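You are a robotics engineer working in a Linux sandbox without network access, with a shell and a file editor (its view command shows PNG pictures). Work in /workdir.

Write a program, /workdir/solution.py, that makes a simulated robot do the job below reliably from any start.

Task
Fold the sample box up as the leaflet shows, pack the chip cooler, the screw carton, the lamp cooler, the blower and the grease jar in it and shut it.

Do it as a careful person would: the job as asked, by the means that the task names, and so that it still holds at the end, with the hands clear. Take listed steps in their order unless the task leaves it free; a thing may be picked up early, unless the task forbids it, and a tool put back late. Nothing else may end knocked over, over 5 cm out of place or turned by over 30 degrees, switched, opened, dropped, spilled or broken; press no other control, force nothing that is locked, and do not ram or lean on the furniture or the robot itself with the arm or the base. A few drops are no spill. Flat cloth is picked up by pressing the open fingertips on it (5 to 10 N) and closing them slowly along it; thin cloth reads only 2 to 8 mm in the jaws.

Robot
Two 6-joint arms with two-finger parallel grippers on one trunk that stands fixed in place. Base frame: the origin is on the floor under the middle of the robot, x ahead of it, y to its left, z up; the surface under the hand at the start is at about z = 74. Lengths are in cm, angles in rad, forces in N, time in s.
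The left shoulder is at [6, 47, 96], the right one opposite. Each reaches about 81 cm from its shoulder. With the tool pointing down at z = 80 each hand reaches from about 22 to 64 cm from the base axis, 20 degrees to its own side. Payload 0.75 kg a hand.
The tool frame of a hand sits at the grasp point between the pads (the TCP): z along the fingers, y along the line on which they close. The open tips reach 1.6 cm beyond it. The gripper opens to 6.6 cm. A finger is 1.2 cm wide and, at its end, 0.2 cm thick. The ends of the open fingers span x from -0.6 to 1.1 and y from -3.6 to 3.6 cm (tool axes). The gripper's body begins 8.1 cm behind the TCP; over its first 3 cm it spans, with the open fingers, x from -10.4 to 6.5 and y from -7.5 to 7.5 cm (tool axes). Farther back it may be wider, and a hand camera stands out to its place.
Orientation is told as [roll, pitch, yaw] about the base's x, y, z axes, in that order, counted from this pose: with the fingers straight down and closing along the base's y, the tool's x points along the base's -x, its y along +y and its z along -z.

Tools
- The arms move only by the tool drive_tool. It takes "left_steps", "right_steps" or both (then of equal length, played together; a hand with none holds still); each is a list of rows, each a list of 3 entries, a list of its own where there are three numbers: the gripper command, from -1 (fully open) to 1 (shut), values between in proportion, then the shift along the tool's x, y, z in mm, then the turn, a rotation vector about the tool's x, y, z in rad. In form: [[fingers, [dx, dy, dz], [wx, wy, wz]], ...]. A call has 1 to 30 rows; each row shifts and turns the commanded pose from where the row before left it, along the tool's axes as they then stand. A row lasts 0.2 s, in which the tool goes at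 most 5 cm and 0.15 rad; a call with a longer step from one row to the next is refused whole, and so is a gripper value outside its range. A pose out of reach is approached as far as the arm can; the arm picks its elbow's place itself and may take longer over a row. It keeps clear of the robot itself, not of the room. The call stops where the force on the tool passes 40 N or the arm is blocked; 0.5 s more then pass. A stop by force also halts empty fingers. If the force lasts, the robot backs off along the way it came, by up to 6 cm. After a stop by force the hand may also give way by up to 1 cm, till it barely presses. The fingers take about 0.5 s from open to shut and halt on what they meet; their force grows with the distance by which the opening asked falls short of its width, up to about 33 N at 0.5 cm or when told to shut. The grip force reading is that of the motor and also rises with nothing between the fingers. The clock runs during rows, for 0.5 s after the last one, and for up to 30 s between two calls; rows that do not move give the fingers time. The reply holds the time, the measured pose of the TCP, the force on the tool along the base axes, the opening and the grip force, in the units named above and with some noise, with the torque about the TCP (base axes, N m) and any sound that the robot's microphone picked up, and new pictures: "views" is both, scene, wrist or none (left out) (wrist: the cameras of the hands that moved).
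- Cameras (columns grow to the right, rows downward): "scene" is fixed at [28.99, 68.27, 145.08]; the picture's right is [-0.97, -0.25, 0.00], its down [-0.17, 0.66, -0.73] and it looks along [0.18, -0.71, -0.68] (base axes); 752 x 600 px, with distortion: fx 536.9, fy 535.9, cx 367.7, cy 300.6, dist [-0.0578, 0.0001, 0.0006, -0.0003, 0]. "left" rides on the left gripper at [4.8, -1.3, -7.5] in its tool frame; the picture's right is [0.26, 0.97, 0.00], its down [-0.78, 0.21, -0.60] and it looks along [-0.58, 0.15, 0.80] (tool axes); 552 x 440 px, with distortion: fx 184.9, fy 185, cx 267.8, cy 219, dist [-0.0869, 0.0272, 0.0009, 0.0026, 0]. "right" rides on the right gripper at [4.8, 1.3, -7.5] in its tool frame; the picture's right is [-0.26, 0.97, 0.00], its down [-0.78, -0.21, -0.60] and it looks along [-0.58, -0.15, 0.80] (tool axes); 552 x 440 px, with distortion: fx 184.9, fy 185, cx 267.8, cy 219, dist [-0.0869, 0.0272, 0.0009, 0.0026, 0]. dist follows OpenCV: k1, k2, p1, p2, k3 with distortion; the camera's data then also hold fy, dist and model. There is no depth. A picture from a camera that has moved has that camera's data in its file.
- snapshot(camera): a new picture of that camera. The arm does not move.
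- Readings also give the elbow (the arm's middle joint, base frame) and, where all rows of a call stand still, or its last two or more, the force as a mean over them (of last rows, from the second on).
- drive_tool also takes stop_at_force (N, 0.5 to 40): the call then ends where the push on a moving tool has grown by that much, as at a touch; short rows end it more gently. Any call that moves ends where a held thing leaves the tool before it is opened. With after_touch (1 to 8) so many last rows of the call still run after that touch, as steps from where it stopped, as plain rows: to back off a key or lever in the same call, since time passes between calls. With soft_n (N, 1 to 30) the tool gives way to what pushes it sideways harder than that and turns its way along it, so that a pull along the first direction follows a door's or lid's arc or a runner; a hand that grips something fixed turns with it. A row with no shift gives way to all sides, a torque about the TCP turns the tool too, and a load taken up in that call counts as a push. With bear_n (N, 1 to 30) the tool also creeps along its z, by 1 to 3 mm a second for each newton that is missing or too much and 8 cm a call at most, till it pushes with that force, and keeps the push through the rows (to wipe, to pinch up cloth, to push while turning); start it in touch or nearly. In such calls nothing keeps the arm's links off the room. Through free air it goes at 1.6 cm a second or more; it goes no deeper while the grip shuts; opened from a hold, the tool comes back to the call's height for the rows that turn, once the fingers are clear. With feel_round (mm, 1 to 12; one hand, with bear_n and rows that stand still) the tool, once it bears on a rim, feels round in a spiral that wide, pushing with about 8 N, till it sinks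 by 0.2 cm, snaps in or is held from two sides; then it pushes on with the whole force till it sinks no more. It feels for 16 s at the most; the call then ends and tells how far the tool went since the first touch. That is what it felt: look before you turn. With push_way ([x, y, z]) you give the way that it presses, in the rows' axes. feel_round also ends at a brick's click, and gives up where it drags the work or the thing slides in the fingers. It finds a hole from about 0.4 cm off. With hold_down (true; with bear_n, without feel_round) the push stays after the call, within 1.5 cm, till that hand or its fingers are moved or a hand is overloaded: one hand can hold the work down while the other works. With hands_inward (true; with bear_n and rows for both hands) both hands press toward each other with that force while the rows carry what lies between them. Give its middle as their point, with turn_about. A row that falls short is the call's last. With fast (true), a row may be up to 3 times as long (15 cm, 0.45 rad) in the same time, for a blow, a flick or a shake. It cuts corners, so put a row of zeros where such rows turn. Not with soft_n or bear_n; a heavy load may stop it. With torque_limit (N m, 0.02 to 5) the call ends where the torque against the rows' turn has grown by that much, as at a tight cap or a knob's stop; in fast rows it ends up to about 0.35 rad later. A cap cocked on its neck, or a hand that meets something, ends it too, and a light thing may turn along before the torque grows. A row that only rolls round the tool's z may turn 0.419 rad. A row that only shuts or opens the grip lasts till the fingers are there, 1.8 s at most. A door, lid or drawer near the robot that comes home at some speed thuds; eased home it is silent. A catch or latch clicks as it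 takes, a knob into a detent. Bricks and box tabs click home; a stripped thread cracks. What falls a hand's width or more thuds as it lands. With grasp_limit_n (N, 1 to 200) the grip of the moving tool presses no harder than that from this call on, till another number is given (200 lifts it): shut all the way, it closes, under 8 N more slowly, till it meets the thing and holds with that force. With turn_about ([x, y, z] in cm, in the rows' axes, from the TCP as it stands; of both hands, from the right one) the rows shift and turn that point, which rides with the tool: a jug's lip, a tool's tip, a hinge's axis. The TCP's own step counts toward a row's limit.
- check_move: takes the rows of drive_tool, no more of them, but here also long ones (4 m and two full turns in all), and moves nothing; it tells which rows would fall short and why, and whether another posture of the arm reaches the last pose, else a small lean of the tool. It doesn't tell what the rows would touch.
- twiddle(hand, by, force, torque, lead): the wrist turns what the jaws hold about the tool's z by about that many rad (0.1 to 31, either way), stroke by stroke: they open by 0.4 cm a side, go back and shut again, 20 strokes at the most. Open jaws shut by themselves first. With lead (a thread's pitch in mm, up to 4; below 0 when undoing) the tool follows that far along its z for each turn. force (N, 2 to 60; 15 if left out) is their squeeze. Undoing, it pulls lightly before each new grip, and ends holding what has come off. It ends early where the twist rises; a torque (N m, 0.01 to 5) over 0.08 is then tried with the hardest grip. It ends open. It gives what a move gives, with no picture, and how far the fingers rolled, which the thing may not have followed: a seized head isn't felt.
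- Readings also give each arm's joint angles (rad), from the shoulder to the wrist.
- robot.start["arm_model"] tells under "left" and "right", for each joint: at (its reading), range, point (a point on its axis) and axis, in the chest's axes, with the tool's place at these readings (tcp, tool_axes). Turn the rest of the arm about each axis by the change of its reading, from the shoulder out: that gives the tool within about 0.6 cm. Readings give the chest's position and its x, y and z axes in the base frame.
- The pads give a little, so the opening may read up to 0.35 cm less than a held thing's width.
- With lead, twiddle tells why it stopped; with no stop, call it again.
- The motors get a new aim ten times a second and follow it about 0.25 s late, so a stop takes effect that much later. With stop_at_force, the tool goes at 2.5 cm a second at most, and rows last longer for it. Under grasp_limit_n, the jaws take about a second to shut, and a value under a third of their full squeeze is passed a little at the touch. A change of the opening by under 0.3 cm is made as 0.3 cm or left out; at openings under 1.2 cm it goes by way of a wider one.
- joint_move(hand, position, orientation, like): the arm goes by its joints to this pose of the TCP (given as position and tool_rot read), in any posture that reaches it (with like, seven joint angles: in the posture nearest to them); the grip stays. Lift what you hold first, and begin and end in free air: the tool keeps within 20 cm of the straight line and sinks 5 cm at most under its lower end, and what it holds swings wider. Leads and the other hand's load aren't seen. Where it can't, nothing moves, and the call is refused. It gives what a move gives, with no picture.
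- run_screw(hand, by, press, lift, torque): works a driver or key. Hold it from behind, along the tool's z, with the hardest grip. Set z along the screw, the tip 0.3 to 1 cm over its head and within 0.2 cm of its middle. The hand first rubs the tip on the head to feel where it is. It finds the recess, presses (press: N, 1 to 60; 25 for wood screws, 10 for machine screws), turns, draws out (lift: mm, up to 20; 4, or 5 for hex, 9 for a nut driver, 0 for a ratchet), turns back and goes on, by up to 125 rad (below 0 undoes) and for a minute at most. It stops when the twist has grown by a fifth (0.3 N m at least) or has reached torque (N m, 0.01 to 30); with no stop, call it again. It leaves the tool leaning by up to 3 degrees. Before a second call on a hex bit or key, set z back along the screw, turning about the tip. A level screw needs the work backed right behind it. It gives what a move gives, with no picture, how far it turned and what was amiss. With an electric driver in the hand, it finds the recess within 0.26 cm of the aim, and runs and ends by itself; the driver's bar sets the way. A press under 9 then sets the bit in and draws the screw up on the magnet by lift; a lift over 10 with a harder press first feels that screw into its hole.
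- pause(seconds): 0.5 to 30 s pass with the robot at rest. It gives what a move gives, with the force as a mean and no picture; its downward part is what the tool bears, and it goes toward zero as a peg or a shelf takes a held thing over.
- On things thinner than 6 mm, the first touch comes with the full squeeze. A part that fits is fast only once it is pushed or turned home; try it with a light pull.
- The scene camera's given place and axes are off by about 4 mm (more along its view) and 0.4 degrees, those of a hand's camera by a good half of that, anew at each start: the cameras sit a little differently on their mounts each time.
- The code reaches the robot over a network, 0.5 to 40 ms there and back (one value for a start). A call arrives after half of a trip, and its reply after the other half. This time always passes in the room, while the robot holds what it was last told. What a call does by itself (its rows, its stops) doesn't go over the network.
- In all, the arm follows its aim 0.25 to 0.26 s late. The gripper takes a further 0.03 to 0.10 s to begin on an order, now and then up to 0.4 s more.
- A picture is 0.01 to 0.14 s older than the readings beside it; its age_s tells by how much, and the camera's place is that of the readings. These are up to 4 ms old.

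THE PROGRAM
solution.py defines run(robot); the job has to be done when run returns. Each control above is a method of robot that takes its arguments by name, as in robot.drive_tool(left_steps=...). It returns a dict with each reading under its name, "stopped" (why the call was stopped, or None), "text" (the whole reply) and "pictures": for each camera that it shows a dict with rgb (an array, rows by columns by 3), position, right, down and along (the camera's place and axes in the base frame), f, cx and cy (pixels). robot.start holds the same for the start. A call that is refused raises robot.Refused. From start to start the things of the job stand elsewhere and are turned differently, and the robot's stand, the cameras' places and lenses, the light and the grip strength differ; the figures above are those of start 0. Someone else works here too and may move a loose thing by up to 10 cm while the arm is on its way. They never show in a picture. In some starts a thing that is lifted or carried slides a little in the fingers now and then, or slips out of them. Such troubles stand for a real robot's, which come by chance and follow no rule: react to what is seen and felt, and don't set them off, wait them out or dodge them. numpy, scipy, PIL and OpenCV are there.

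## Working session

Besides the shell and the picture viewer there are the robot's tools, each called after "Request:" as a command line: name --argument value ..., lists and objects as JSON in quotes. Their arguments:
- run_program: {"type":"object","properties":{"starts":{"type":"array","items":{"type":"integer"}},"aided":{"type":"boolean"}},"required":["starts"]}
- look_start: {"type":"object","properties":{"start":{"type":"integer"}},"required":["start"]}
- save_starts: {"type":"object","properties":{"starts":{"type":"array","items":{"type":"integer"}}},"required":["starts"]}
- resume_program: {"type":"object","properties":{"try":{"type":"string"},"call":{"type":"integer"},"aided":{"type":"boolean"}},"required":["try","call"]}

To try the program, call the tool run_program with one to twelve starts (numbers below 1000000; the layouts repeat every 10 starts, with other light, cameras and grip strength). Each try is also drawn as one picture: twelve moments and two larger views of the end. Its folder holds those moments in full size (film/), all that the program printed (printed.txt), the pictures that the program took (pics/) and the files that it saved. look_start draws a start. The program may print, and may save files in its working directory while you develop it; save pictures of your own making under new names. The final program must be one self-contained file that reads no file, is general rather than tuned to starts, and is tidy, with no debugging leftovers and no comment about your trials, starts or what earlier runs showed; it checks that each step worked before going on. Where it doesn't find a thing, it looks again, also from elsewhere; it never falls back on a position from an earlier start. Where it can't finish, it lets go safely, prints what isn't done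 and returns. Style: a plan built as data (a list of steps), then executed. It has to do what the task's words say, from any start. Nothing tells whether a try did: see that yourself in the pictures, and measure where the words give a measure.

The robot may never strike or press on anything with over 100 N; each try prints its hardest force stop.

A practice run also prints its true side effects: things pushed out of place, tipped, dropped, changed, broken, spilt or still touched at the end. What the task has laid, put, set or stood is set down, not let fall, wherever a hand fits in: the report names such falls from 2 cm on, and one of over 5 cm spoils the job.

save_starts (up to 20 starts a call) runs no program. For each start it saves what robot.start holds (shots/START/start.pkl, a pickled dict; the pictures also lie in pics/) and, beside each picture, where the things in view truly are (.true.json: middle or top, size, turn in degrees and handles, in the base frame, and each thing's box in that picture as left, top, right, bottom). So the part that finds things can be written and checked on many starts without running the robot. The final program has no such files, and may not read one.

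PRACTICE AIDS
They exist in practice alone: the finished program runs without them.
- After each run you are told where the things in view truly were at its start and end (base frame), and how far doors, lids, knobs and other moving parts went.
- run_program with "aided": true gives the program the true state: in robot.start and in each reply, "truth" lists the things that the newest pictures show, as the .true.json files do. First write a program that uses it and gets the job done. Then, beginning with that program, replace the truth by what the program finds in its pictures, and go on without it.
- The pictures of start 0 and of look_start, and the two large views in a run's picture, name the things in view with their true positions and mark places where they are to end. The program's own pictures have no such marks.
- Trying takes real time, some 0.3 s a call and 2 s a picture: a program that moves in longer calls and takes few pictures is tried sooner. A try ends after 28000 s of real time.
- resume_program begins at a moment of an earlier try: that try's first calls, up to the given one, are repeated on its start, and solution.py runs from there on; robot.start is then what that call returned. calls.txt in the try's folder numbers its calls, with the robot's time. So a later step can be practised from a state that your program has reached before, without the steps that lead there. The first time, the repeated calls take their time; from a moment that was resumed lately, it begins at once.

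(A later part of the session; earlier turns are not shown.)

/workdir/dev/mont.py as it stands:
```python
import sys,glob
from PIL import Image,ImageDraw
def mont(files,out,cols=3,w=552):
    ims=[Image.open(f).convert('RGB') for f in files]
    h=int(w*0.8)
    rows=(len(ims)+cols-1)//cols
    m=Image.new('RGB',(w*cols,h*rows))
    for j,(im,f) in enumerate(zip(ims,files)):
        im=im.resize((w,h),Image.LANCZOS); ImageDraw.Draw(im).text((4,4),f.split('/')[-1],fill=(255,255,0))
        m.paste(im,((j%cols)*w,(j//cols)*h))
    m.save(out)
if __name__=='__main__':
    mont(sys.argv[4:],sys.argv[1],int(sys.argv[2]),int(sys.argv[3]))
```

```bash
cd /workdir/dev; cat model.py; W=220 ./n 093 | tail -70; ls /workdir/runs | tail -30
```

```text
TABLE = 74.0
CARD = 0.28
HX, HY, WALL = 10.15, 8.65, 5.12


def mirrored(pts):
    return [(-x, y) for x, y in pts]


def whole(pts):
    return pts + mirrored(pts)[::-1]


SIDE = [(HX, -8.33), (15.27, -8.33), (15.27, 8.33), (HX, 8.33)]
EAR = [(10.45, 8.33), (15.08, 8.33), (15.08, 12.4), (14.2, 14.2), (10.45, 14.2)]
FRONT_EAR = [(10.45, -8.33), (15.08, -8.33), (15.08, -12.5), (14.2, -14.35), (10.45, -14.35)]
WING = [(9.65, 14.35), (10.9, 14.7), (12.2, 15.8), (13.97, 19.0), (13.97, 27.7), (9.65, 29.48)]
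# name: (parent, a point on the crease, the way the panel runs from it, outline on the flat blank)
PANELS = {
    'base': (None, None, None, whole([(HX, -HY), (HX, HY)])),
    'near': ('base', (-HX, 0), (-1, 0), mirrored(SIDE)),
    'far': ('base', (HX, 0), (1, 0), SIDE),
    'near_front': ('near', (0, -8.33), (0, -1), mirrored(FRONT_EAR)),
    'far_front': ('far', (0, -8.33), (0, -1), FRONT_EAR),
    'near_back': ('near', (0, 8.33), (0, 1), mirrored(EAR)),
    'far_back': ('far', (0, 8.33), (0, 1), EAR),
    'front': ('base', (0, -HY), (0, -1), whole([(10.22, -13.77), (10.22, -HY)])),
    'rim': ('front', (0, -13.77), (0, -1), whole([(9.9, -14.44), (9.9, -13.77)])),
    'inner': ('rim', (0, -14.44), (0, -1), whole([(9.75, -19.42), (9.75, -14.44)])),
    'back': ('base', (0, HY), (0, 1), whole([(HX, HY), (HX, 13.77)])),
    'lid': ('back', (0, 13.77), (0, 1), whole([(9.65, 13.77), (9.65, 30.05)])),
    'near_wing': ('lid', (-9.65, 0), (-1, 0), mirrored(WING)),
    'far_wing': ('lid', (9.65, 0), (1, 0), WING),
    'tuck': ('lid', (0, 30.05), (0, 1), whole([(9.15, 30.05), (8.0, 34.35)])),
}
NAMES = list(PANELS)
IX = {n: i for i, n in enumerate(NAMES)}
SLOT = [(3.8, -8.2), (7.4, -8.2), (7.4, -7.78), (3.8, -7.78)]


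def outline(name):
    P = np.array(PANELS[name][3], float)
    Q = np.roll(P, -1, 0)
    return P if np.sum(P[:, 0] * Q[:, 1] - P[:, 1] * Q[:, 0]) > 0 else P[::-1]


OUTLINES = [outline(n) for n in NAMES]


def panel_frames(B, q):
    """Where each panel's flat coordinates lie, for base pose B and crease angles q (degrees)."""
    F = [B]
    for i, n in enumerate(NAMES[1:], 1):
        parent, p, d, _ = PANELS[n]
        a = rad(q[i])
        c, s = math.cos(a), math.sin(a)
        u, w = np.array([d[0], d[1], 0.0]), np.array([0, 0, 1.0])
        R = np.eye(3) + (c - 1) * (np.outer(u, u) + np.outer(w, w)) + s * (np.outer(w, u) - np.outer(u, w))
        p = np.array([p[0], p[1], 0.0])
        F.append(F[IX[parent]] @ pose(R, p - R @ p))
    return np.array(F)


def edge_samples(gap=0.6):
    """Points on the cut edges (kind 0) and creases (kind 1): panel, x, y, outward x, y, kind."""
    out = []
    for i, P in enumerate(OUTLINES):
        for a, b in zip(P, np.roll(P, -1, 0)):
            L = np.linalg.norm(b - a)
            t = (b - a) / L
            n = np.array([t[1], -t[0]])
            k = max(1, int(L / gap))
            for f in (np.arange(k) + 0.5) / k:
                p = a + f * (b - a)
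                other = [j for j, Q in enumerate(OUTLINES) if j != i and within(Q, (p + 0.03 * n)[None])[0]]
                if NAMES[i] == 'inner' and n[1] < -0.9 and 3.95 < abs(p[0]) < 7.3:
                    p = p + 0.3 * n
                out.append([i, *p, *n, other[0] if other else -1])
    for sx in (1, -1):
        for x in np.arange(4.05, 7.2, 0.5):
            out += [[0, sx * x, SLOT[0][1], 0, 1, -1], [0, sx * x, SLOT[2][1], 0, -1, -1]]
        out += [[0, sx * SLOT[0][0], -7.97, sx, 0, -1], [0, sx * SLOT[1][0], -7.97, -sx, 0, -1]]
    return np.array(out)


def within(P, pts, margin=0.0):
    E = np.roll(P, -1, 0) - P
    N = np.c_[E[:, 1], -E[:, 0]] / np.linalg.norm(E, axis=1)[:, None]
    return np.all(pts @ N.T - np.sum(N * P, 1) < margin, axis=1)


EDGES = edge_samples()


def box_pose(x, y, yaw):
    return pose(rotv([0, 0, rad(yaw)]), [x, y, TABLE + CARD / 2])
/workdir/runs/093_start0
347 == 10 set_upright far
347 take ('far', 2, -1, -12) 0.5
351 look#0 342 0.87 [40. 9.6 0.9] n71 f68 nF90 fF87 nB90 fB87 | d[-0.3 -0.2 -0.1] n70 f67 nF89 fF87 nB91 fB87 fW1
355 took l tip[10.3 1.9 1.9] err[0.1 -0.1 -0.1] gap0.16 g33.2 F[-14. 10. 3.] n70 f90 nF89 fF87 nB91 fB87 fW1 [40.3 9.7 1.] 
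357 look#1 338 0.86 [40. 9.4 1.1] n71 f71 nF90 fF87 nB90 fB87 | d[-0.3 -0.3 0.1] n70 f71 nF89 fF87 nB91 fB87 fW1
357 == 11 raise_front (39, 4, -5)
357 front (-5, -1) 7.8
366 take ('near', 0, 1, 0) 0.0
368 look#2 270 0.70 [39.9 9.4 1.] n71 f70 nF90 fF87 nB91 fB87 | d[-0.4 -0.3 -0.] n70 f71 nF89 fF87 nB90 fB87 fW1
372 took l tip[-10.2 0.1 1.7] err[-0. 0.1 -0.2] gap0.2 g32.8 F[3. -4. 6.] n89 f71 nF89 fF87 nB90 fB87 fW1 [40.2 9.7 1.] 
376 under r tip[-5.2 -15.9 3.3] err[-0.2 -0. 0.2] gap6.0 g0.1 F[-8. -8. 5.] n91 f71 nF89 fF87 nB90 fB87 fW1 [40.5 9.5 2.] 
380 pinched r tip[-5.2 -16.2 4.3] err[-0.2 -0.1 -0.] gap0.2 g33.6 F[-3. 1. 3.] n90 f71 nF89 fF87 nB90 fB87 F18 R12 I12 K1 fW1 [40.3 9.6 2.] 
387 curled r tip[-5. -14.4 4.7] err[-0. -0.2 0.2] gap0.16 g33.3 F[9. 14. -5.] n72 f71 nF89 fF87 nB90 fB87 F11 R7 I67 K1 fW1 [39.6 4.1 -5.] 
387 press left 2.3 tilt 34 gap 1.0
390 look#3 533 0.99 [39.6 3.7 -4.6] n70 f73 nF90 fF85 nB90 fB85 F10 R8 I9 | d[-0.1 -0.4 0.4] n72 f70 nF89 fF87 nB90 fB87 F11 R7 I67 K1 fW1
394 held l tip[1.1 4. 0.4] err[0.1 -0. 0.] gap0.0 g25.6 F[3. -4. 16.] n72 f70 nF89 fF87 nB90 fB87 F18 R7 I61 fW1 [39.7 4. -5.] 
396 upright r tip[-5.7 -10.4 7.7] err[0.1 -0.7 -0.2] gap0.16 g33.0 F[-12. -25. -4.] o18/75.76 n72 f70 nF89 fF87 nB90 fB87 F58 R5 I49 fW1 [39.6 4. -5.] 
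400 look#4 289 0.98 [39.3 3.8 -5.2] n72 f71 nF88 fF87 nB90 fB85 F26 R4 I41 | d[-0.3 -0.2 -0.2] n72 f70 nF89 fF87 nB90 fB87 F26 R3 I43 fW1
400 == 12 roll_front
410 level r tip[4.3 -7.1 5.4] err[0.3 -0.1 1.1] gap4.72 g2.6 F[-6. -8. 10.] o18/75.75 n72 f72 nF99 fF101 nB90 fB87 F91 R6 I66 fW1 [39.6 4. -5.] 
413 take ('far', 4.5, -1, -24) 1.5
414 look#5 417 0.99 [39.4 3.8 -5.1] n74 f74 nF92 fF94 nB90 fB87 F87 R6 I77 | d[-0.2 -0.2 -0.1] n72 f73 nF99 fF101 nB90 fB87 F90 R6 I69 fW1
419 took l tip[10.4 4.3 2.3] err[0.2 -0.2 0.1] gap0.2 g33.4 F[-3. 3. 6.] o6/80.36 n72 f88 nF99 fF90 nB90 fB87 F90 R7 I71 fW1 [39.7 4. -5.] 
421 take ('near', 2, 1, 0) 0.1
424 look#6 302 1.00 [39.3 3.7 -5.6] n75 f76 nF92 fF94 nB91 fB86 F89 R7 I77 | d[-0.4 -0.3 -0.6] n75 f77 nF99 fF90 nB90 fB87 F90 R7 I73 fW1
428 took l tip[-10.1 2. 1.6] err[0.1 -0. -0.3] gap0.16 g32.9 F[3. -6. 6.] o5/80.19 n89 f77 nF90 fF90 nB90 fB87 F89 R8 I75 fW1 [39.7 4. -6.] 
432 shut r tip[4.2 -7.4 4.9] err[0.2 0.8 3.] gap2.4 g32.5 F[-11. -12. 22.] n89 f81 nF92 fF90 nB90 fB87 F91 R5 I107 fW1 [39.7 4. -5.] 
433 shut r tip[4.2 -7.5 4.9] err[0.1 0.7 3.] gap2.12 g33.0 F[-10. -11. 26.] n89 f82 nF93 fF90 nB90 fB87 F91 R5 I111 fW1 [39.7 4. -5.] 
434 shut r tip[4.2 -7.6 4.9] err[0.2 0.6 3.] gap1.96 g28.2 F[-10. -12. 25.] n89 f82 nF93 fF90 nB90 fB87 F91 R5 I113 fW1 [39.7 4. -5.] 
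436 shut r tip[4.3 -7.7 4.9] err[0.2 0.5 2.9] gap1.76 g33.0 F[-19. -22. 22.] n89 f83 nF93 fF90 nB90 fB87 F91 R5 I117 fW1 [39.7 4. -5.] 
437 shut r tip[4.3 -7.7 4.9] err[0.2 0.5 2.9] gap1.64 g32.8 F[-20. -21. 24.] n89 f83 nF93 fF90 nB90 fB87 F91 R5 I119 fW1 [39.7 4.1 -5.] 
438 shut r tip[4.3 -7.8 4.8] err[0.2 0.4 2.9] gap1.56 g33.0 F[-17. -20. 24.] n89 f84 nF93 fF90 nB90 fB87 F91 R5 I121 fW1 [39.7 4.1 -5.] 
441 == 13 seat_front (42, 1, -15)
442 press 1.2 [0.45 -0.12 -0.88]
450 look#7 361 0.99 [40.8 2.9 -9.4] n86 f87 nF91 fF94 nB91 fB87 F87 R55 I122 | d[-0.2 -0.3 -0.4] n86 f86 nF90 fF90 nB90 fB87 F90 R6 I130 fW1
455 pressed l tip[-8.1 -7.9 5.8] err[-0.1 0.1 0.1] gap0.0 g25.8 F[-3. 2. 19.] o17/79.93 n86 f86 nF90 fF90 nB90 fB87 F90 R19 I128 fW1 [41.3 2.8 -12.] 
456 jaws 0 r tip[4.4 -8.6 4.1] err[-0.4 1.6 2.1] gap1.44 g6.0 F[5. 14. 18.] o20/81.40 n87 f87 nF90 fF90 nB90 fB87 F90 R25 I127 fW1 [41.3 2.8 -12.] 
456 ODD drive_tool {'right hand out of reach, approached as far as the arm can': "row 1 (row 1: the arm can't take that pose from this posture; short by 0.0 cm and 0.087 rad)"}
458 jaws 1.5 r tip[4.4 -8.5 4.] err[0. 0. 0.] gap1.44 g6.9 F[-1. -0. 8.] o22/81.40 n87 f87 nF90 fF90 nB90 fB87 F90 R26 I126 fW1 [41.3 2.8 -12.] 
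460 jaws 0 r tip[4.4 -8.6 4.] err[-0. -0.1 -0.] gap1.2 g28.3 F[1. 1. 1.] o22/81.38 n87 f87 nF90 fF90 nB90 fB87 F90 R32 I126 fW1 [41.3 2.8 -12.] 
464 pressed l tip[-8.3 -8. 5.7] err[-0.3 -0. 0.] gap0.0 g25.9 F[-2. -12. 22.] o-0/79.79 n87 f87 nF90 fF90 nB90 fB87 F90 R34 I120 fW1 [41.6 2.8 -13.] 
465 jaws 0 r tip[4.4 -8.5 4.] err[0. 0. 0.] gap1.44 g5.4 F[-5. -5. 1.] o22/81.40 n87 f87 nF90 fF90 nB90 fB87 F90 R34 I120 fW1 [41.6 2.8 -13.] 
467 jaws 1.5 r tip[4.4 -8.5 4.] err[0. 0. 0.] gap1.44 g4.8 F[4. 6. 3.] o22/81.40 n87 f87 nF90 fF90 nB90 fB87 F90 R34 I120 fW1 [41.6 2.8 -13.] 
468 jaws 0 r tip[4.4 -8.6 4.] err[0. -0. -0.] gap1.04 g31.8 F[3. 3. 3.] o22/81.37 n87 f87 nF90 fF90 nB90 fB87 F90 R39 I125 fW1 [41.6 2.9 -13.] 
473 pressed l tip[-7.8 -7.3 5.7] err[0.2 0.2 -0.] gap0.0 g25.3 F[-1. -12. 23.] o-2/79.76 n87 f87 nF90 fF90 nB90 fB87 F90 R46 I115 fW1 [41.7 2.9 -13.] 
474 jaws 0 r tip[4.4 -8.6 4.] err[0.1 -0. -0.] gap1.08 g7.0 F[5. 4. 1.] o22/81.32 n87 f87 nF90 fF90 nB90 fB87 F90 R47 I120 fW1 [41.7 2.9 -13.] 
476 jaws 1.5 r tip[4.4 -8.5 4.] err[0. 0.1 -0.] gap1.56 g2.3 F[5. 6. 0.] o22/81.31 n88 f88 nF90 fF90 nB90 fB87 F90 R48 I105 fW1 [41.7 2.8 -14.] 
478 jaws 0 r tip[4.4 -8.6 4.] err[0.1 -0.1 -0.] gap0.84 g32.8 F[6. 5. 1.] o22/81.27 n88 f88 nF90 fF90 nB90 fB87 F90 R53 I122 fW1 [41.7 3. -13.] 
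482 pressed l tip[-8.1 -8.2 5.1] err[-0.1 0.1 -0.6] gap0.0 g26.0 F[-0. -15. 20.] o0/79.74 n87 f87 nF91 fF90 nB90 fB87 F90 R44 I111 fW1 [42. 3. -15.] 
484 jaws 0 r tip[4.5 -8.5 4.] err[0.1 0. -0.] gap1.4 g5.2 F[-5. -5. -0.] o17/80.75 n87 f87 nF91 fF90 nB90 fB87 F90 R44 I113 fW1 [42. 2.9 -16.] 
486 jaws 1.5 r tip[4.5 -8.5 4.] err[0.1 0.1 -0.] gap1.6 g7.2 F[-7. -5. 0.] o18/80.75 n86 f86 nF91 fF90 nB90 fB87 F90 R40 I111 fW1 [42. 2.9 -16.] 
487 jaws 0 r tip[4.5 -8.5 4.] err[0.1 0.1 -0.] gap1.12 g28.6 F[7. 7. -0.] o16/80.75 n87 f87 nF90 fF90 nB90 fB87 F90 R44 I119 fW1 [41.9 3.1 -15.] 
492 pressed l tip[-8.2 -7.9 5.1] err[-0.2 0. -0.6] gap0.0 g25.9 F[-1. -17. 21.] o-2/79.76 n87 f87 nF90 fF90 nB90 fB87 F90 R41 I119 fW1 [42.1 3.2 -16.] 
493 jaws 0 r tip[4.5 -8.4 4.] err[0.1 0.2 -0.] gap1.28 g4.8 F[-6. -7. -0.] o21/80.75 n87 f87 nF90 fF90 nB90 fB87 F90 R41 I120 fW1 [42.1 3.1 -16.] 
495 jaws 1.5 r tip[4.5 -8.3 4.] err[0.1 0.3 0.] gap1.56 g6.5 F[-6. -6. -0.] o19/80.76 n86 f86 nF91 fF90 nB90 fB87 F90 R38 I113 fW1 [42.2 3.1 -16.] 
496 jaws 0 r tip[4.5 -8.4 4.] err[0.1 0.2 -0.] gap1.12 g28.4 F[6. 7. 2.] o19/80.74 n87 f87 nF90 fF90 nB90 fB87 F90 R42 I121 fW1 [42.1 3.2 -16.] 
083_start5
083_start6
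083_start7
084_start0
084_start2
084_start3
084_start7
085_start2
085_start5
085_start6
085_start7
086_start1
086_start4
086_start8
086_start9
087_start4
088_start0
088_start2
088_start4
088_start5
088_start7
088_start8
089_start7
090_start5
090_start6
090_start7
090_start8
091_start0
092_start0
093_start0
```

```bash
cd /workdir/dev; cat pack.py shut.py; ls /workdir/runs/093_start0 /workdir/runs/093_start0/film | head -50; ls /workdir/start0/pics
```

```text
SLOTS = {'chip cooler': (-5.0, -2.6), 'screw carton': (-5.0, 3.9), 'lamp cooler': (5.3, -2.9), 'blower': (5.3, 3.9), 'grease jar': (0.3, 0.4)}
HOLD_LOW, HOLD_HIGH = np.array([-8.2, -5.7]), np.array([8.2, 6.8])
PAD, CARRY = np.array([0.38, 0.0, 0.9]), 7.5


def grips(name, tilt):
    """The ways of holding a thing with the hand at this tilt, as tool poses in the thing's frame."""
    return [tip_pose(frame(lean(a + 90, tilt), lean(a, 90)), [0, 0, 1.2], PAD) for across in GOODS[name].across for a in (across, across + 180)]


def width_in(name, G):
    return np.ptp(GOODS[name].foot @ G[:2, 1])


class Packer(Lidder):
    """Puts the things into the open box with the right hand."""

    def jutting(s, name, place):
        """How far a thing at this place reaches beyond the part of the floor that the lid's flaps leave free."""
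        P = xf(inv(s.box.pose), good_points(name, place))[:, :2]
        return max((HOLD_LOW - P).max(), (P - HOLD_HIGH).max())

    def is_packed(s, name):
        return name in s.goods and s.jutting(name, s.goods[name]) < 0.7

    def free_places(s, name):
        """The places in the box, turned every way, that lie nearest a thing's slot and leave room round it."""
        others = s.things([n for n in NAMES if n != 'front'] + [name])
        spots = sorted(np.mgrid[-6:6.1:1.5, -3.5:4.6:1].reshape(2, -1).T, key=lambda p: np.linalg.norm(p - SLOTS[name]))
        for spot in [SLOTS[name]] + spots:
            places = [np.r_[xf(s.box.pose, [*spot, FLOOR]), s.box.state[2] + yaw] for yaw in range(0, 360, 15)]
            places = [p for p in places if s.jutting(name, p) < 0.25 and cdist(good_points(name, p)[:, :2], others[:, :2]).min() > 0.7]
            if places:
                return places
        raise Failed(f'there is no room for the {name}')

    def choose_grip(s, name, goals):
        """How to hold a thing and at which of the goals to set it down."""
        arm, start, things = s.right, good_pose(s.goods[name]), s.things(['base', name])

        def cost(T, opening):
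            near = things[np.linalg.norm(things - T[:3, 3], axis=1) < 22]
            near = np.vstack([near, things[:1]])
            return strain(arm, T, near) + strain(arm, raised(T, CARRY)) + short_of(finger_gap(T, opening, near), 0.9, 0.3)
        options = []
        for tilt in (-36, -27, -18, -9, 0, 9, 18, 27, 36):
            for taking, G in sorted(((cost(start @ G, min(OPEN, width_in(name, G) + 2)), G) for G in grips(name, tilt)), key=lambda o: o[0])[:3]:
                roll = arm.joints(start @ G, None)[0][5]
                for goal in goals:
                    T = good_pose(goal) @ G
                    turn = abs(arm.joints(T, None)[0][5] - roll)
                    options.append((taking + cost(T, width_in(name, G) + 0.9) + (tilt / 40) ** 2 + 0.1 * turn ** 2 + 50 * (turn > 2.2), G, goal, tilt, taking))
        best = min(options, key=lambda o: o[0])
        note('grip', name, round(best[0], 1), 'take', round(best[4], 1), 'tilt', best[3], 'across', round(math.degrees(math.atan2(best[1][1, 1], best[1][0, 1]))), np.round(best[2], 1))
        return best[1:3]

    def pick(s, name, G):
        """Takes a thing up, looking on the way down that it still lies where it was; returns whether it is held."""
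        arm, width, first = s.right, width_in(name, G), s.goods[name]
        s.go(arm, backed(good_pose(first) @ G, 7), width=min(OPEN, width + 2), rest=1, grasp_limit_n=200)
        for height in (3.8, 0):
            if name not in s.sight_goods(s.view('right'), [name]):
                del s.goods[name]
            if name not in s.goods or np.any(np.abs(s.goods[name] - first) > [1.2, 1.2, 1, 15]):
                note('moved', s.goods.get(name), first)
                return False
            T = good_pose(s.goods[name]) @ G
            r = s.rig.move({arm: backed(T, height)}, speed=1.2, rest=1)
        where(s, arm, 'at')
        if not r['stopped'] and arm.now[2, 3] < T[2, 3] + 0.7:
            s.rig.move({arm: T}, width=0, grasp_limit_n=GOODS[name].force, rest=1)
            where(s, arm, f'gripped {width:.1f}')
            if abs(arm.gap - width + 0.15) < 0.6:
                return True
            s.rig.move({arm: T}, width=min(OPEN, width + 2), grasp_limit_n=200, rest=2)
        s.rig.move({arm: backed(T, 7)})
        return False

    def put(s, name, G, goal):
        """Carries the held thing over the wall and sets it down; where it slips out, it is left to be found again."""
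        arm, T, width = s.right, good_pose(goal) @ G, s.right.gap
        del s.goods[name]
        for poses, speed in (([raised(arm.aim, CARRY)], 1.5), ([raised(T, CARRY)], 2.0), ([raised(T, 1.0)], 1.2), ([raised(T, -0.1)], 0.4)):
            r = s.rig.move({arm: poses}, speed=speed, rest=1, laden=True)
            where(s, arm, 'carry')
            if r['stopped'] or arm.gap < width - 1:
                break
        s.rig.move({arm: arm.aim}, width=min(OPEN, width + 1.1), grasp_limit_n=200, rest=2)
        s.rig.move({arm: raised(arm.aim, max(0, T[2, 3] + CARRY - arm.aim[2, 3]))}, speed=1.5)

    def pack(s, name):
        """Packs one thing, and sees that it lies well inside the box."""
        for attempt in range(8):
            s.search(name)
            if s.is_packed(name):
                return
            s.look(slid=1.0)
            G, goal = s.choose_grip(name, s.free_places(name))
            if s.pick(name, G):
                s.put(name, G, goal)
        raise Failed(f'the {name} is not in the box')
class Closer(Packer):
    """Shuts the box: the left hand brings the lid over and backs it, the right steers the tuck in."""

    def across_box(s, arm, tips, pitch, toward):
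        """Poses with the open fingertips side by side across the box at these points, pointing along it (y = toward)."""
        ways = [[s.box.pose @ tip_pose(frame(lean(90 * toward, 90 - pitch), [flip, 0, 0]), p) for p in tips] for flip in FLIPS]
        return min(ways, key=lambda poses: effort(arm, poses))

    def lid_push(s, flip, back, lid, d, pitch, gap, off=0.0):
        """The pose in which the upper fingertip touches the lid's back, d from its crease."""
        R = s.box.pose[:3, :3] @ frame(lean(-90, 90 - pitch), [0, 0, flip])
        spot = xf(s.box.frames(back=back, lid=lid)[IX['lid']], [0, 13.77 + d, -0.25 - off])
        return tip_pose(R, spot, TIP + [0, flip * gap / 2, 0])

    def tuck_push(s, flip, lid, angle, off):
        """The pose and opening in which one fingertip is on the tuck's face and the other on the lid's."""
        H, roll = crease(s.box.frames(lid=lid), 'tuck', 0), rad(28)
        front = ry(-rad(angle)) @ [2.8, 0, -0.2 - off]
        gap = max(3.5, (front[2] + 0.25 + off) / math.cos(roll))
        return H @ tip_pose(ry(roll) @ frame([-1, 0, 0], [0, 0, flip]), front, TIP + [0, flip * gap / 2, 0]), gap

    def lower_lid(s):
        """Raises the back wall and brings the lid down till the wings are in, with the left jaws astride its crease."""
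        left, right = s.left, s.right
        stop = s.across_box(right, [[0, -HY - 3, 5], [0, -HY - 0.7, 2.5]], 45, 1)
        back, lid = s.box['back'], s.box['lid']
        stations = [(back, lid, 22, 25, 2.5, 2.5), (back, lid, 15, 25, 2.5, 2.5), (back + 15, lid, 14, 28, 2.5), (65, lid, 12, 32, 3), (89, lid + 5, 11, 38, 3),
                    (89, lid + 5, 4.5, 40, 4), (89, 40, 4.5, 46, 5.3), (89, 65, 4.5, 54, 5.3)]
        flip = min(FLIPS, key=lambda f: effort(left, [s.lid_push(f, *station) for station in stations]))
        note('lower', flip, round(effort(left, [s.lid_push(flip, *station) for station in stations]), 1), round(effort(right, stop), 1))
        s.go(right, stop[0], width=OPEN)
        s.rig.move({right: stop[1]})
        path = [s.lid_push(flip, *station) for station in stations]
        s.go(left, path[0], width=2.5, margin=1)
        for part in (slice(1, 5), slice(5, 6), slice(6, 8)):
            s.rig.move({left: path[part]}, width=[station[4] for station in stations[part]], speed=1.5, rest=2)
            where(s, left, 'lid')
        s.rig.insist(left, 6)
        where(s, left, f'held {np.round(left.push,1)}')
        s.rig.move({right: backed(stop[0], 5)})
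        for name, angle, doubt in (('back', 88, 2), ('lid', 65, 6), ('near_back', 89, 0), ('far_back', 89, 0), ('near_wing', 90, 0), ('far_wing', 90, 0)):
            s.box.expect(name, angle, doubt)
        s.lid_flip = flip

    def tuck_in(s):
        """Bends the tuck in over the front wall and presses the lid home."""
        left, right = s.left, s.right
        flip = min(FLIPS, key=lambda f: effort(right, [s.tuck_push(f, lid, 90, 0)[0] for lid in (65, 78)]))
        note('tuck', flip, round(effort(right, [s.tuck_push(flip, lid, 90, 0)[0] for lid in (65, 78)]), 1))
        s.go(right, backed(s.tuck_push(flip, s.box['lid'], s.box['tuck'], 0)[0], 6), width=4, rest=1)
        s.look(right, left, slid=0.5)
        lid = s.box['lid']
        path, gaps = zip(*[s.tuck_push(flip, lid, *station) for station in ((s.box['tuck'], 1.0), (s.box['tuck'], 0), (75, 0), (92, 0), (108, 0))])
        s.rig.move({right: list(path[:2])}, width=gaps[:2], speed=1.5, grasp_limit_n=200)
        for T, gap, force in zip(path[2:], gaps[2:], (0.6, 0.7, 0.6)):
            s.rig.move({right: T}, width=gap, speed=0.7, push={right: right.push + force * s.box.pose[:3, 1]}, rest=1)
            where(s, right, 'bend')
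            s.rig.insist(right, 6)
            where(s, right, f'bent {np.round(right.push,1)}')
        s.look(right, slid=0.5)
        low = 168 - s.box['back']
        s.rig.move({right: s.tuck_push(flip, low, 108, 0)[0], left: s.lid_push(s.lid_flip, 89, 78, 4.5, 58, 5.3)}, speed=0.7, rest=2, views='both')
        where(s, right, 'entered')
        s.rig.move({right: backed(right.aim, 6), left: s.lid_push(s.lid_flip, 89, 88, 4.5, 62, 5.3)}, push={right: [0, 0, 0]}, speed=1.5, rest=2)
        where(s, left, 'down')
        for name, angle in (('lid', 88), ('tuck', 90)):
            s.box.expect(name, angle, 4)
        press = s.across_box(right, [[0, -6, WALL + h] for h in (5, 0.5)], 65, 1)
        s.go(right, press[0], width=OPEN)
        s.rig.move({right: press[1]}, speed=1.0)
        s.rig.move({right: [press[1]] * 2}, push={right: [0, 0, -8]}, rest=3)
        where(s, right, 'pressed')
        s.rig.move({right: press[0], left: backed(left.aim, 6)}, push={right: [0, 0, 0], left: [0, 0, 0]}, rest=3)
        where(s, right, 'free')
        s.look(right, left, slid=0.5)
/workdir/runs/093_start0:
calls.txt
ck11.pkl
ck12.pkl
ck13.pkl
film
film.png
notes.txt
pics
printed.txt
shots.pkl
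solution.py

/workdir/runs/093_start0/film:
00_253s.png
01_287s.png
02_306s.png
03_342s.png
04_357s.png
05_376s.png
06_380s.png
07_400s.png
08_424s.png
09_450s.png
10_474s.png
11_500s.png
000_left.json
000_left.png
000_right.json
000_right.png
000_scene.json
000_scene.png
```

```bash
cd /workdir/dev; for r in 055 064 065; do W=200 ./n $r | head -40; done
```

```text
/workdir/runs/055_start1
722 == 4 move_box (40, 10, 0)
722 take ('far', 5, -1) 1.2
731 look#0 418 0.98 [37. 18.9 4.6] n76 f83 nB3 fB-1 | d[-0.3 -0. -0.4] n76 f82 fF-2 nB3 fB-2
740 look#1 524 0.84 [39.9 10. -0.4] n82 f80 | d[-0.5 -0. -0.4] n76 f82 fF-2 nB3 fB-2
740 == 5 fold_ears front 88
740 ear far_front 1.4 [[-0.9, 0.3, 0.0], [0.2, 0.7, 0.7], [0.2, 0.7, -0.7]]
740 ear near_front 0.5 [[-1.0, 0.0, 0.0], [0.0, 0.9, 0.4], [0.0, 0.4, -0.9]]
740 hold left 0.0 tilt 10
744 look#2 467 0.84 [39.8 10. -0.8] n82 f80 | d[-0.6 -0. -0.8] n76 f82 fF-2 nB3 fB-2
748 held l tip[-2.1 5. 0.2] err[-0.1 0. -0.] gap0.0 g20.2 F[6. -7. 16.] n76 f82 fF-2 nB3 fB-2 [40.4 10. 0.] 
757 far_front r tip[8.1 -4.7 3.2] err[-0.2 -0. 0.] gap0.0 g20.0 F[-14. -13. 5.] n76 f73 fF144 nB3 fB-2 [40.3 10.1 0.] 
760 look#3 437 0.79 [40.1 10.1 0.2] n82 f74 fF73 nB3 | d[-0.2 -0. 0.2] n76 f73 fF73 nB3 fB-2
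765 far_front r tip[9. -4.5 3.4] err[-0.1 -0.2 0.2] gap0.0 g20.4 F[-17. -13. 6.] n76 f70 fF160 nB3 fB-2 [40.3 10.1 0.] 
768 look#4 466 0.84 [40. 10.1 0.3] n78 f71 fF81 nB3 fB-1 | d[-0.3 -0. 0.3] n76 f70 fF82 nB3 fB-2
775 near_front r tip[-8.2 -4.8 3.3] err[0.1 -0.1 0.1] gap0.0 g20.1 F[-7. -15. 5.] n69 f70 nF147 fF82 nB3 fB-2 [40.2 10.2 0.] 
778 look#5 419 0.73 x10 [39.9 10.1 0.3] n70 f70 nF75 fF80 nB3 fB-2 | d[-0.3 -0.1 0.3] n69 f70 nF75 fF82 nB3 fB-2
786 near_front r tip[-9. -4.2 3.5] err[0.2 0.1 0.3] gap0.0 g20.1 F[-4. -9. 4.] n67 f70 nF158 fF82 nB3 fB-2 [40.2 10.2 0.] 
789 look#6 396 0.75 x10 [39.9 10.2 0.4] n68 f70 nF81 fF80 nB3 fB-2 | d[-0.3 -0. 0.4] n67 f70 nF82 fF82 nB3 fB-2
794 == 6 fold_ears back 88
794 ear far_back 0.6 [[0.5, 0.7, -0.4], [0.9, -0.4, 0.4], [0.1, -0.6, -0.8]]
794 ear near_back 0.4 [[-1.0, 0.1, 0.0], [0.1, 0.8, -0.6], [-0.1, -0.6, -0.8]]
794 hold right 0.6 tilt 34
803 look#7 355 0.71 x10 [39.9 10.7 0.3] n68 f70 nF80 fF76 nB4 fB-2 | d[-0.3 0.5 0.3] n67 f70 nF82 fF82 nB3 fB-2
810 held r tip[0.9 -5.3 0.2] err[-0.1 -0.3 -0.] gap0.0 g19.9 F[1. 6. 17.] n67 f70 nF82 fF82 nB3 fB-2 [40.2 10.2 0.] 
830 far_back l tip[8.8 4.8 3.5] err[0. 0.2 -0.] gap0.0 g20.1 F[-12. 6. 3.] n67 f74 nF82 fF82 nB3 fB147 [40.2 10.2 0.] 
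832 look#8 443 0.90 [40. 10.2 0.7] n67 f74 nF80 fF77 nB3 fB74 | d[-0.2 -0. 0.7] n67 f73 nF82 fF82 nB3 fB74
838 far_back l tip[9. 4.5 3.3] err[-0.1 0.1 0.] gap0.0 g20.6 F[-13. 7. 3.] n67 f72 nF82 fF82 nB3 fB157 [40.2 10.2 0.] 
840 look#9 428 0.92 [40. 10.1 0.6] n66 f73 nF80 fF77 nB3 fB80 | d[-0.1 -0.1 0.6] n67 f72 nF82 fF82 nB3 fB81
846 far_back l tip[9.2 4.4 3.2] err[-0.1 0.1 -0.] gap0.0 g20.6 F[-12. 7. 4.] n67 f71 nF82 fF82 nB3 fB160 [40.1 10.1 0.] 
848 look#10 434 0.92 [40. 10.1 0.7] n66 f72 nF80 fF76 nB3 fB86 | d[-0.1 0. 0.7] n67 f70 nF82 fF82 nB3 fB85
859 near_back l tip[-8.9 4.8 3.7] err[0.1 0.1 0.1] gap0.0 g20.5 F[3. -1. 4.] n66 f70 nF82 fF82 nB150 fB85 [40.1 10.1 0.] 
861 look#11 481 0.82 [39.8 10.1 0.4] n67 f71 nF82 fF78 nB75 fB85 | d[-0.3 -0. 0.4] n66 f70 nF82 fF82 nB76 fB85
867 near_back l tip[-9.3 4.4 3.5] err[0.2 0.1 0.2] gap0.0 g20.6 F[4. -1. 4.] n66 f70 nF82 fF82 nB159 fB85 [40.1 10.1 0.] 
869 look#12 484 0.82 [39.7 10.1 0.4] n67 f70 nF83 fF78 nB81 fB85 | d[-0.4 -0. 0.4] n66 f70 nF82 fF82 nB82 fB85
872 == 7 set_upright far
872 take ('far', 5, -1) 1.0
877 look#13 522 0.86 [39.9 10.1 0.4] n65 f71 nF83 fF79 nB82 fB86 | d[-0.2 -0. 0.4] n66 f70 nF82 fF82 nB82 fB85
884 look#14 487 0.88 [39.9 10.1 0.6] n65 f83 nF83 fF79 nB82 fB86 | d[-0.2 -0. 0.6] n66 f82 nF82 fF82 nB82 fB85
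884 == 8 raise_front (39, 4, -5)
/workdir/runs/064_start1
928 == 9 roll_front
938 level r tip[4.3 -7.1 4.7] err[0.3 -0.2 0.4] gap4.77 g3.1 F[-7. -7. 11.] n77 f79 nF94 fF89 nB82 fB85 F88 R8 I79 [39.8 4.2 -5.] 
941 take ('far', 4.5, -1, -24) 1.6
942 look#0 582 0.89 [39.6 4.2 -5.] n78 f80 nF92 fF92 nB83 fB86 F88 R10 I82 | d[-0.2 -0. 0.] n78 f79 nF92 fF89 nB82 fB85 F87 R10 I85
947 took l tip[10.2 4.4 2.2] err[0. -0.1 0.1] gap0.21 g26.2 F[-11. 9. 4.] n78 f89 nF92 fF89 nB82 fB85 F87 R10 I88 [39.7 4.2 -5.] 
949 take ('near', 2, 1, 0) 0.1
952 look#1 485 0.87 [39.5 4.2 -5.] n80 f83 nF92 fF92 nB84 fB86 F88 R10 I82 | d[-0.2 -0. -0.] n80 f84 nF91 fF89 nB82 fB85 F87 R10 I89
957 took l tip[-10.2 2.1 1.6] err[-0. 0.1 -0.3] gap0.19 g25.6 F[3. -5. 6.] n89 f83 nF89 fF89 nB82 fB85 F86 R10 I91 [39.7 4.2 -5.] 
962 shut r tip[4.3 -8.3 2.4] err[0.2 0. 0.5] gap0.97 g20.0 F[-9. -12. 8.] n90 f87 nF90 fF89 nB82 fB85 F91 R52 I124 [39.7 4.3 -5.] 
964 == 10 seat_front (42, 1, -15)
966 press 3.7 [0.45 -0.12 -0.88]
981 pressed l tip[-8.2 -8. 5.6] err[-0.2 0.2 -0.2] gap0.0 g20.3 F[-2. -18. 23.] n90 f88 nF90 fF89 nB82 fB85 F91 R69 I109 [41.9 1.8 -14.] 
983 jaws 0 r tip[4. -7.8 1.9] err[-0.1 0.4 -0.] gap1.04 g4.9 F[3. 6. 8.] n88 f88 nF90 fF89 nB82 fB85 F90 R69 I109 [42. 1.6 -15.] 
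985 jaws 1.5 r tip[4. -7.8 1.9] err[-0.1 0.5 -0.1] gap1.54 g0.1 F[10. 10. 0.] n88 f88 nF90 fF89 nB82 fB85 F91 R69 I109 [42. 1.6 -15.] 
986 jaws 0 r tip[3.9 -7.8 1.8] err[-0.2 0.5 -0.1] gap0.93 g26.2 F[0. 0. 1.] n88 f88 nF90 fF89 nB82 fB85 F90 R69 I109 [42. 1.6 -15.] 
991 pressed l tip[-8.1 -8. 5.6] err[-0.1 0.2 -0.1] gap0.0 g20.4 F[-1. -21. 22.] n88 f88 nF91 fF89 nB82 fB85 F91 R69 I110 [42. 1.7 -15.] 
992 jaws 0 r tip[4. -7.8 1.8] err[-0.1 0.5 -0.1] gap0.99 g6.4 F[9. 10. 2.] n88 f88 nF91 fF89 nB82 fB85 F90 R69 I110 [42. 1.7 -15.] 
994 jaws 1.5 r tip[4. -7.8 1.9] err[-0.1 0.4 -0.1] gap1.46 g0.1 F[1. 1. 0.] n88 f88 nF91 fF89 nB82 fB85 F91 R69 I110 [42. 1.7 -15.] 
996 jaws 0 r tip[4. -7.8 1.9] err[-0.1 0.5 -0.1] gap0.89 g25.9 F[9. 10. 2.] n88 f88 nF91 fF89 nB82 fB85 F90 R68 I110 [42. 1.7 -15.] 
999 ODD drive_tool {'heard': 'click, click'}
1000 pressed l tip[-8. -7.3 5.4] err[-0. 0.5 -0.3] gap0.0 g19.9 F[1. -23. 23.] n89 f89 nF90 fF89 nB82 fB85 F91 R79 I100 [42.1 1.7 -15.] 
1004 look#2 564 0.85 [41.9 1.7 -15.2] n89 f89 nF90 fF90 nB83 fB85 F90 R81 I98 | d[-0.2 -0.1 -0.2] n89 f89 nF90 fF89 nB82 fB85 F90 R79 I100
1004 == 11 raise_lid (41, 2, 0)
1004 take ('front', 2, -1, 0) 5.4
1006 look#3 354 0.94 [41.8 1.7 -15.4] n89 f89 nF90 fF90 nB83 fB86 F90 R81 I98 | d[-0.3 -0.1 -0.4] n89 f89 nF90 fF89 nB82 fB85 F90 R79 I100
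1010 took r tip[1.9 -8.6 1.6] err[-0.1 -0.2 -0.3] gap0.84 g25.6 F[-1. -2. 4.] n89 f89 nF90 fF89 nB82 fB85 F90 R79 I101 [42. 1.6 -15.] 
1012 lid 1 0.2
1021 look#4 430 0.79 [41.4 2.3 -0.1] n89 f89 nF90 fF90 nB83 fB86 F90 R81 I98 | d[-0.2 0.1 -0.1] n89 f89 nF90 fF90 nB82 fB85 F90 R79 I102
1024 under l tip[-0. 29.7 3.5] err[-0. 0.2 0.3] gap6.0 g0.0 F[10. 0. -7.] n89 f89 nF90 fF90 nB82 fB85 F90 R78 I102 [41.4 2. 0.] 
1031 up l tip[0.1 4.5 23.8] err[0.1 0.1 0.2] gap6.02 g0.3 F[-13. 16. -6.] n89 f89 nF90 fF90 nB82 fB85 F90 R78 I103 L22 T2 [41.6 2.2 0.] 
1034 look#5 356 0.68 x10 [41.3 2.3 0.1] n89 f89 nF90 fF90 nB82 fB86 F90 R81 I98 K27 L2 T4 | d[-0.3 0.2 0.1] n89 f89 nF90 fF90 nB82 fB85 F90 R76 I104 K24 L22 T1
1040 look#6 312 0.84 [41.4 2.1 0.1] n89 f89 nF90 fF90 nB82 fB86 F90 R81 I98 K26 L3 T1 | d[-0.2 -0.1 0.1] n89 f89 nF90 fF90 nB82 fB85 F90 R76 I104 K24 L22 T1
1045 under l tip[-0. 29.6 3.4] err[-0. 0.1 0.3] gap6.0 g0.0 F[11. 1. -8.] n89 f89 nF90 fF90 nB82 fB85 F90 R76 I104 K24 L7 T1 [41.4 1.9 0.] 
1051 up l tip[0.2 4.4 23.5] err[0.2 -0. -0.1] gap5.99 g0.1 F[-14. 16. -7.] n89 f89 nF90 fF90 nB82 fB85 F90 R76 I104 K90 L21 T1 [41.6 2.2 0.] 
1054 look#7 336 0.68 x10 [41.3 2.2 -0.1] n89 f89 nF90 fF90 nB82 fB86 F90 R81 I98 K29 L9 T2 | d[-0.3 0. -0.1] n89 f89 nF90 fF90 nB82 fB85 F90 R76 I104 K31 L7 T1
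1061 look#8 182 0.74 x10 [41.3 2.1 -0.3] n89 f89 nF90 fF90 nB81 fB86 F90 R81 I98 K29 L8 | d[-0.3 -0.1 -0.3] n89 f89 nF90 fF90 nB83 fB85 F90 R76 I104 K31 L7 T1
1067 under l tip[-0.1 29.6 3.4] err[-0.1 0.1 0.2] gap6.0 g0.0 F[9. 1. -7.] n89 f89 nF90 fF90 nB83 fB85 F90 R76 I104 K31 L7 T1 [41.3 1.9 0.] 
1074 up l tip[-0. 4.5 23.7] err[-0. 0.1 0.1] gap5.99 g0.0 F[-9. 11. -4.] n89 f89 nF90 fF90 nB83 fB85 F90 R76 I104 K90 L21 T1 [41.4 2.1 0.] 
1077 look#9 298 0.66 x10 [41.2 2.5 0.1] n89 f89 nF90 fF90 nB82 fB86 F90 R81 I98 K45 L-6 T6 | d[-0.2 0.4 0.1] n89 f89 nF90 fF90 nB83 fB85 F90 R76 I105 K34 L7 T1
/workdir/runs/065_start1
964 == 10 seat_front (42, 1, -15)
966 press 2.9 [0.45 -0.12 -0.88]
977 look#0 418 0.79 [41.6 1.7 -13.5] n90 f88 nF93 fF92 nB83 fB87 F90 R55 I122 | d[-0.3 -0.1 0.5] n90 f88 nF90 fF90 nB82 fB85 F90 R60 I119
981 pressed l tip[-8.2 -7.7 5.5] err[-0.2 0.3 -0.2] gap0.0 g20.2 F[-3. -15. 22.] n90 f88 nF90 fF90 nB82 fB85 F91 R69 I109 [41.9 1.8 -14.] 
983 jaws 0 r tip[4.3 -8.6 1.9] err[-0.1 0.4 0.] gap1.01 g6.8 F[-6. -2. 6.] n89 f88 nF90 fF90 nB82 fB85 F90 R69 I109 [42. 1.6 -15.] 
984 jaws 1.5 r tip[4.3 -8.6 1.9] err[-0.1 0.5 0.] gap1.5 g0.1 F[8. 9. 0.] n89 f88 nF90 fF90 nB82 fB85 F91 R69 I109 [42. 1.6 -15.] 
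986 jaws 0 r tip[4.3 -8.6 1.9] err[-0.1 0.5 0.] gap0.91 g25.6 F[5. 5. 0.] n89 f88 nF90 fF90 nB82 fB85 F90 R69 I110 [42. 1.6 -15.] 
990 pressed l tip[-8.1 -7.6 5.4] err[-0.1 0.3 -0.3] gap0.0 g20.3 F[-2. -13. 19.] n89 f89 nF90 fF90 nB82 fB85 F91 R79 I100 [42. 1.6 -15.] 
990 ODD drive_tool {'heard': 'click, click'}
992 jaws 0 r tip[4.2 -8.6 1.9] err[-0.2 0.5 0.] gap0.91 g6.9 F[-3. -3. -0.] n89 f89 nF90 fF90 nB82 fB85 F90 R80 I100 [42. 1.6 -15.] 
996 look#1 661 0.87 [41.9 1.6 -14.7] n89 f89 nF90 fF90 nB83 fB85 F90 R81 I98 | d[-0.2 -0. 0.3] n89 f89 nF90 fF90 nB82 fB85 F90 R79 I100
996 == 11 raise_lid (41, 2, 0)
996 take ('near', -4.5, -1, -24) 28.1
996 ODD drive_tool {'right hand out of reach, approached as far as the arm can': 'row 11 (row 11: the arm would meet the other arm; short by 0.6 cm and 0.07 rad)'}
```

```bash
cd /workdir/dev; python3 mont.py /tmp/m.png 2 752 ../runs/093_start0/film/07_400s.png ../runs/093_start0/film/08_424s.png ../runs/093_start0/film/09_450s.png ../runs/093_start0/film/11_500s.png
```

```text
(no output)
```

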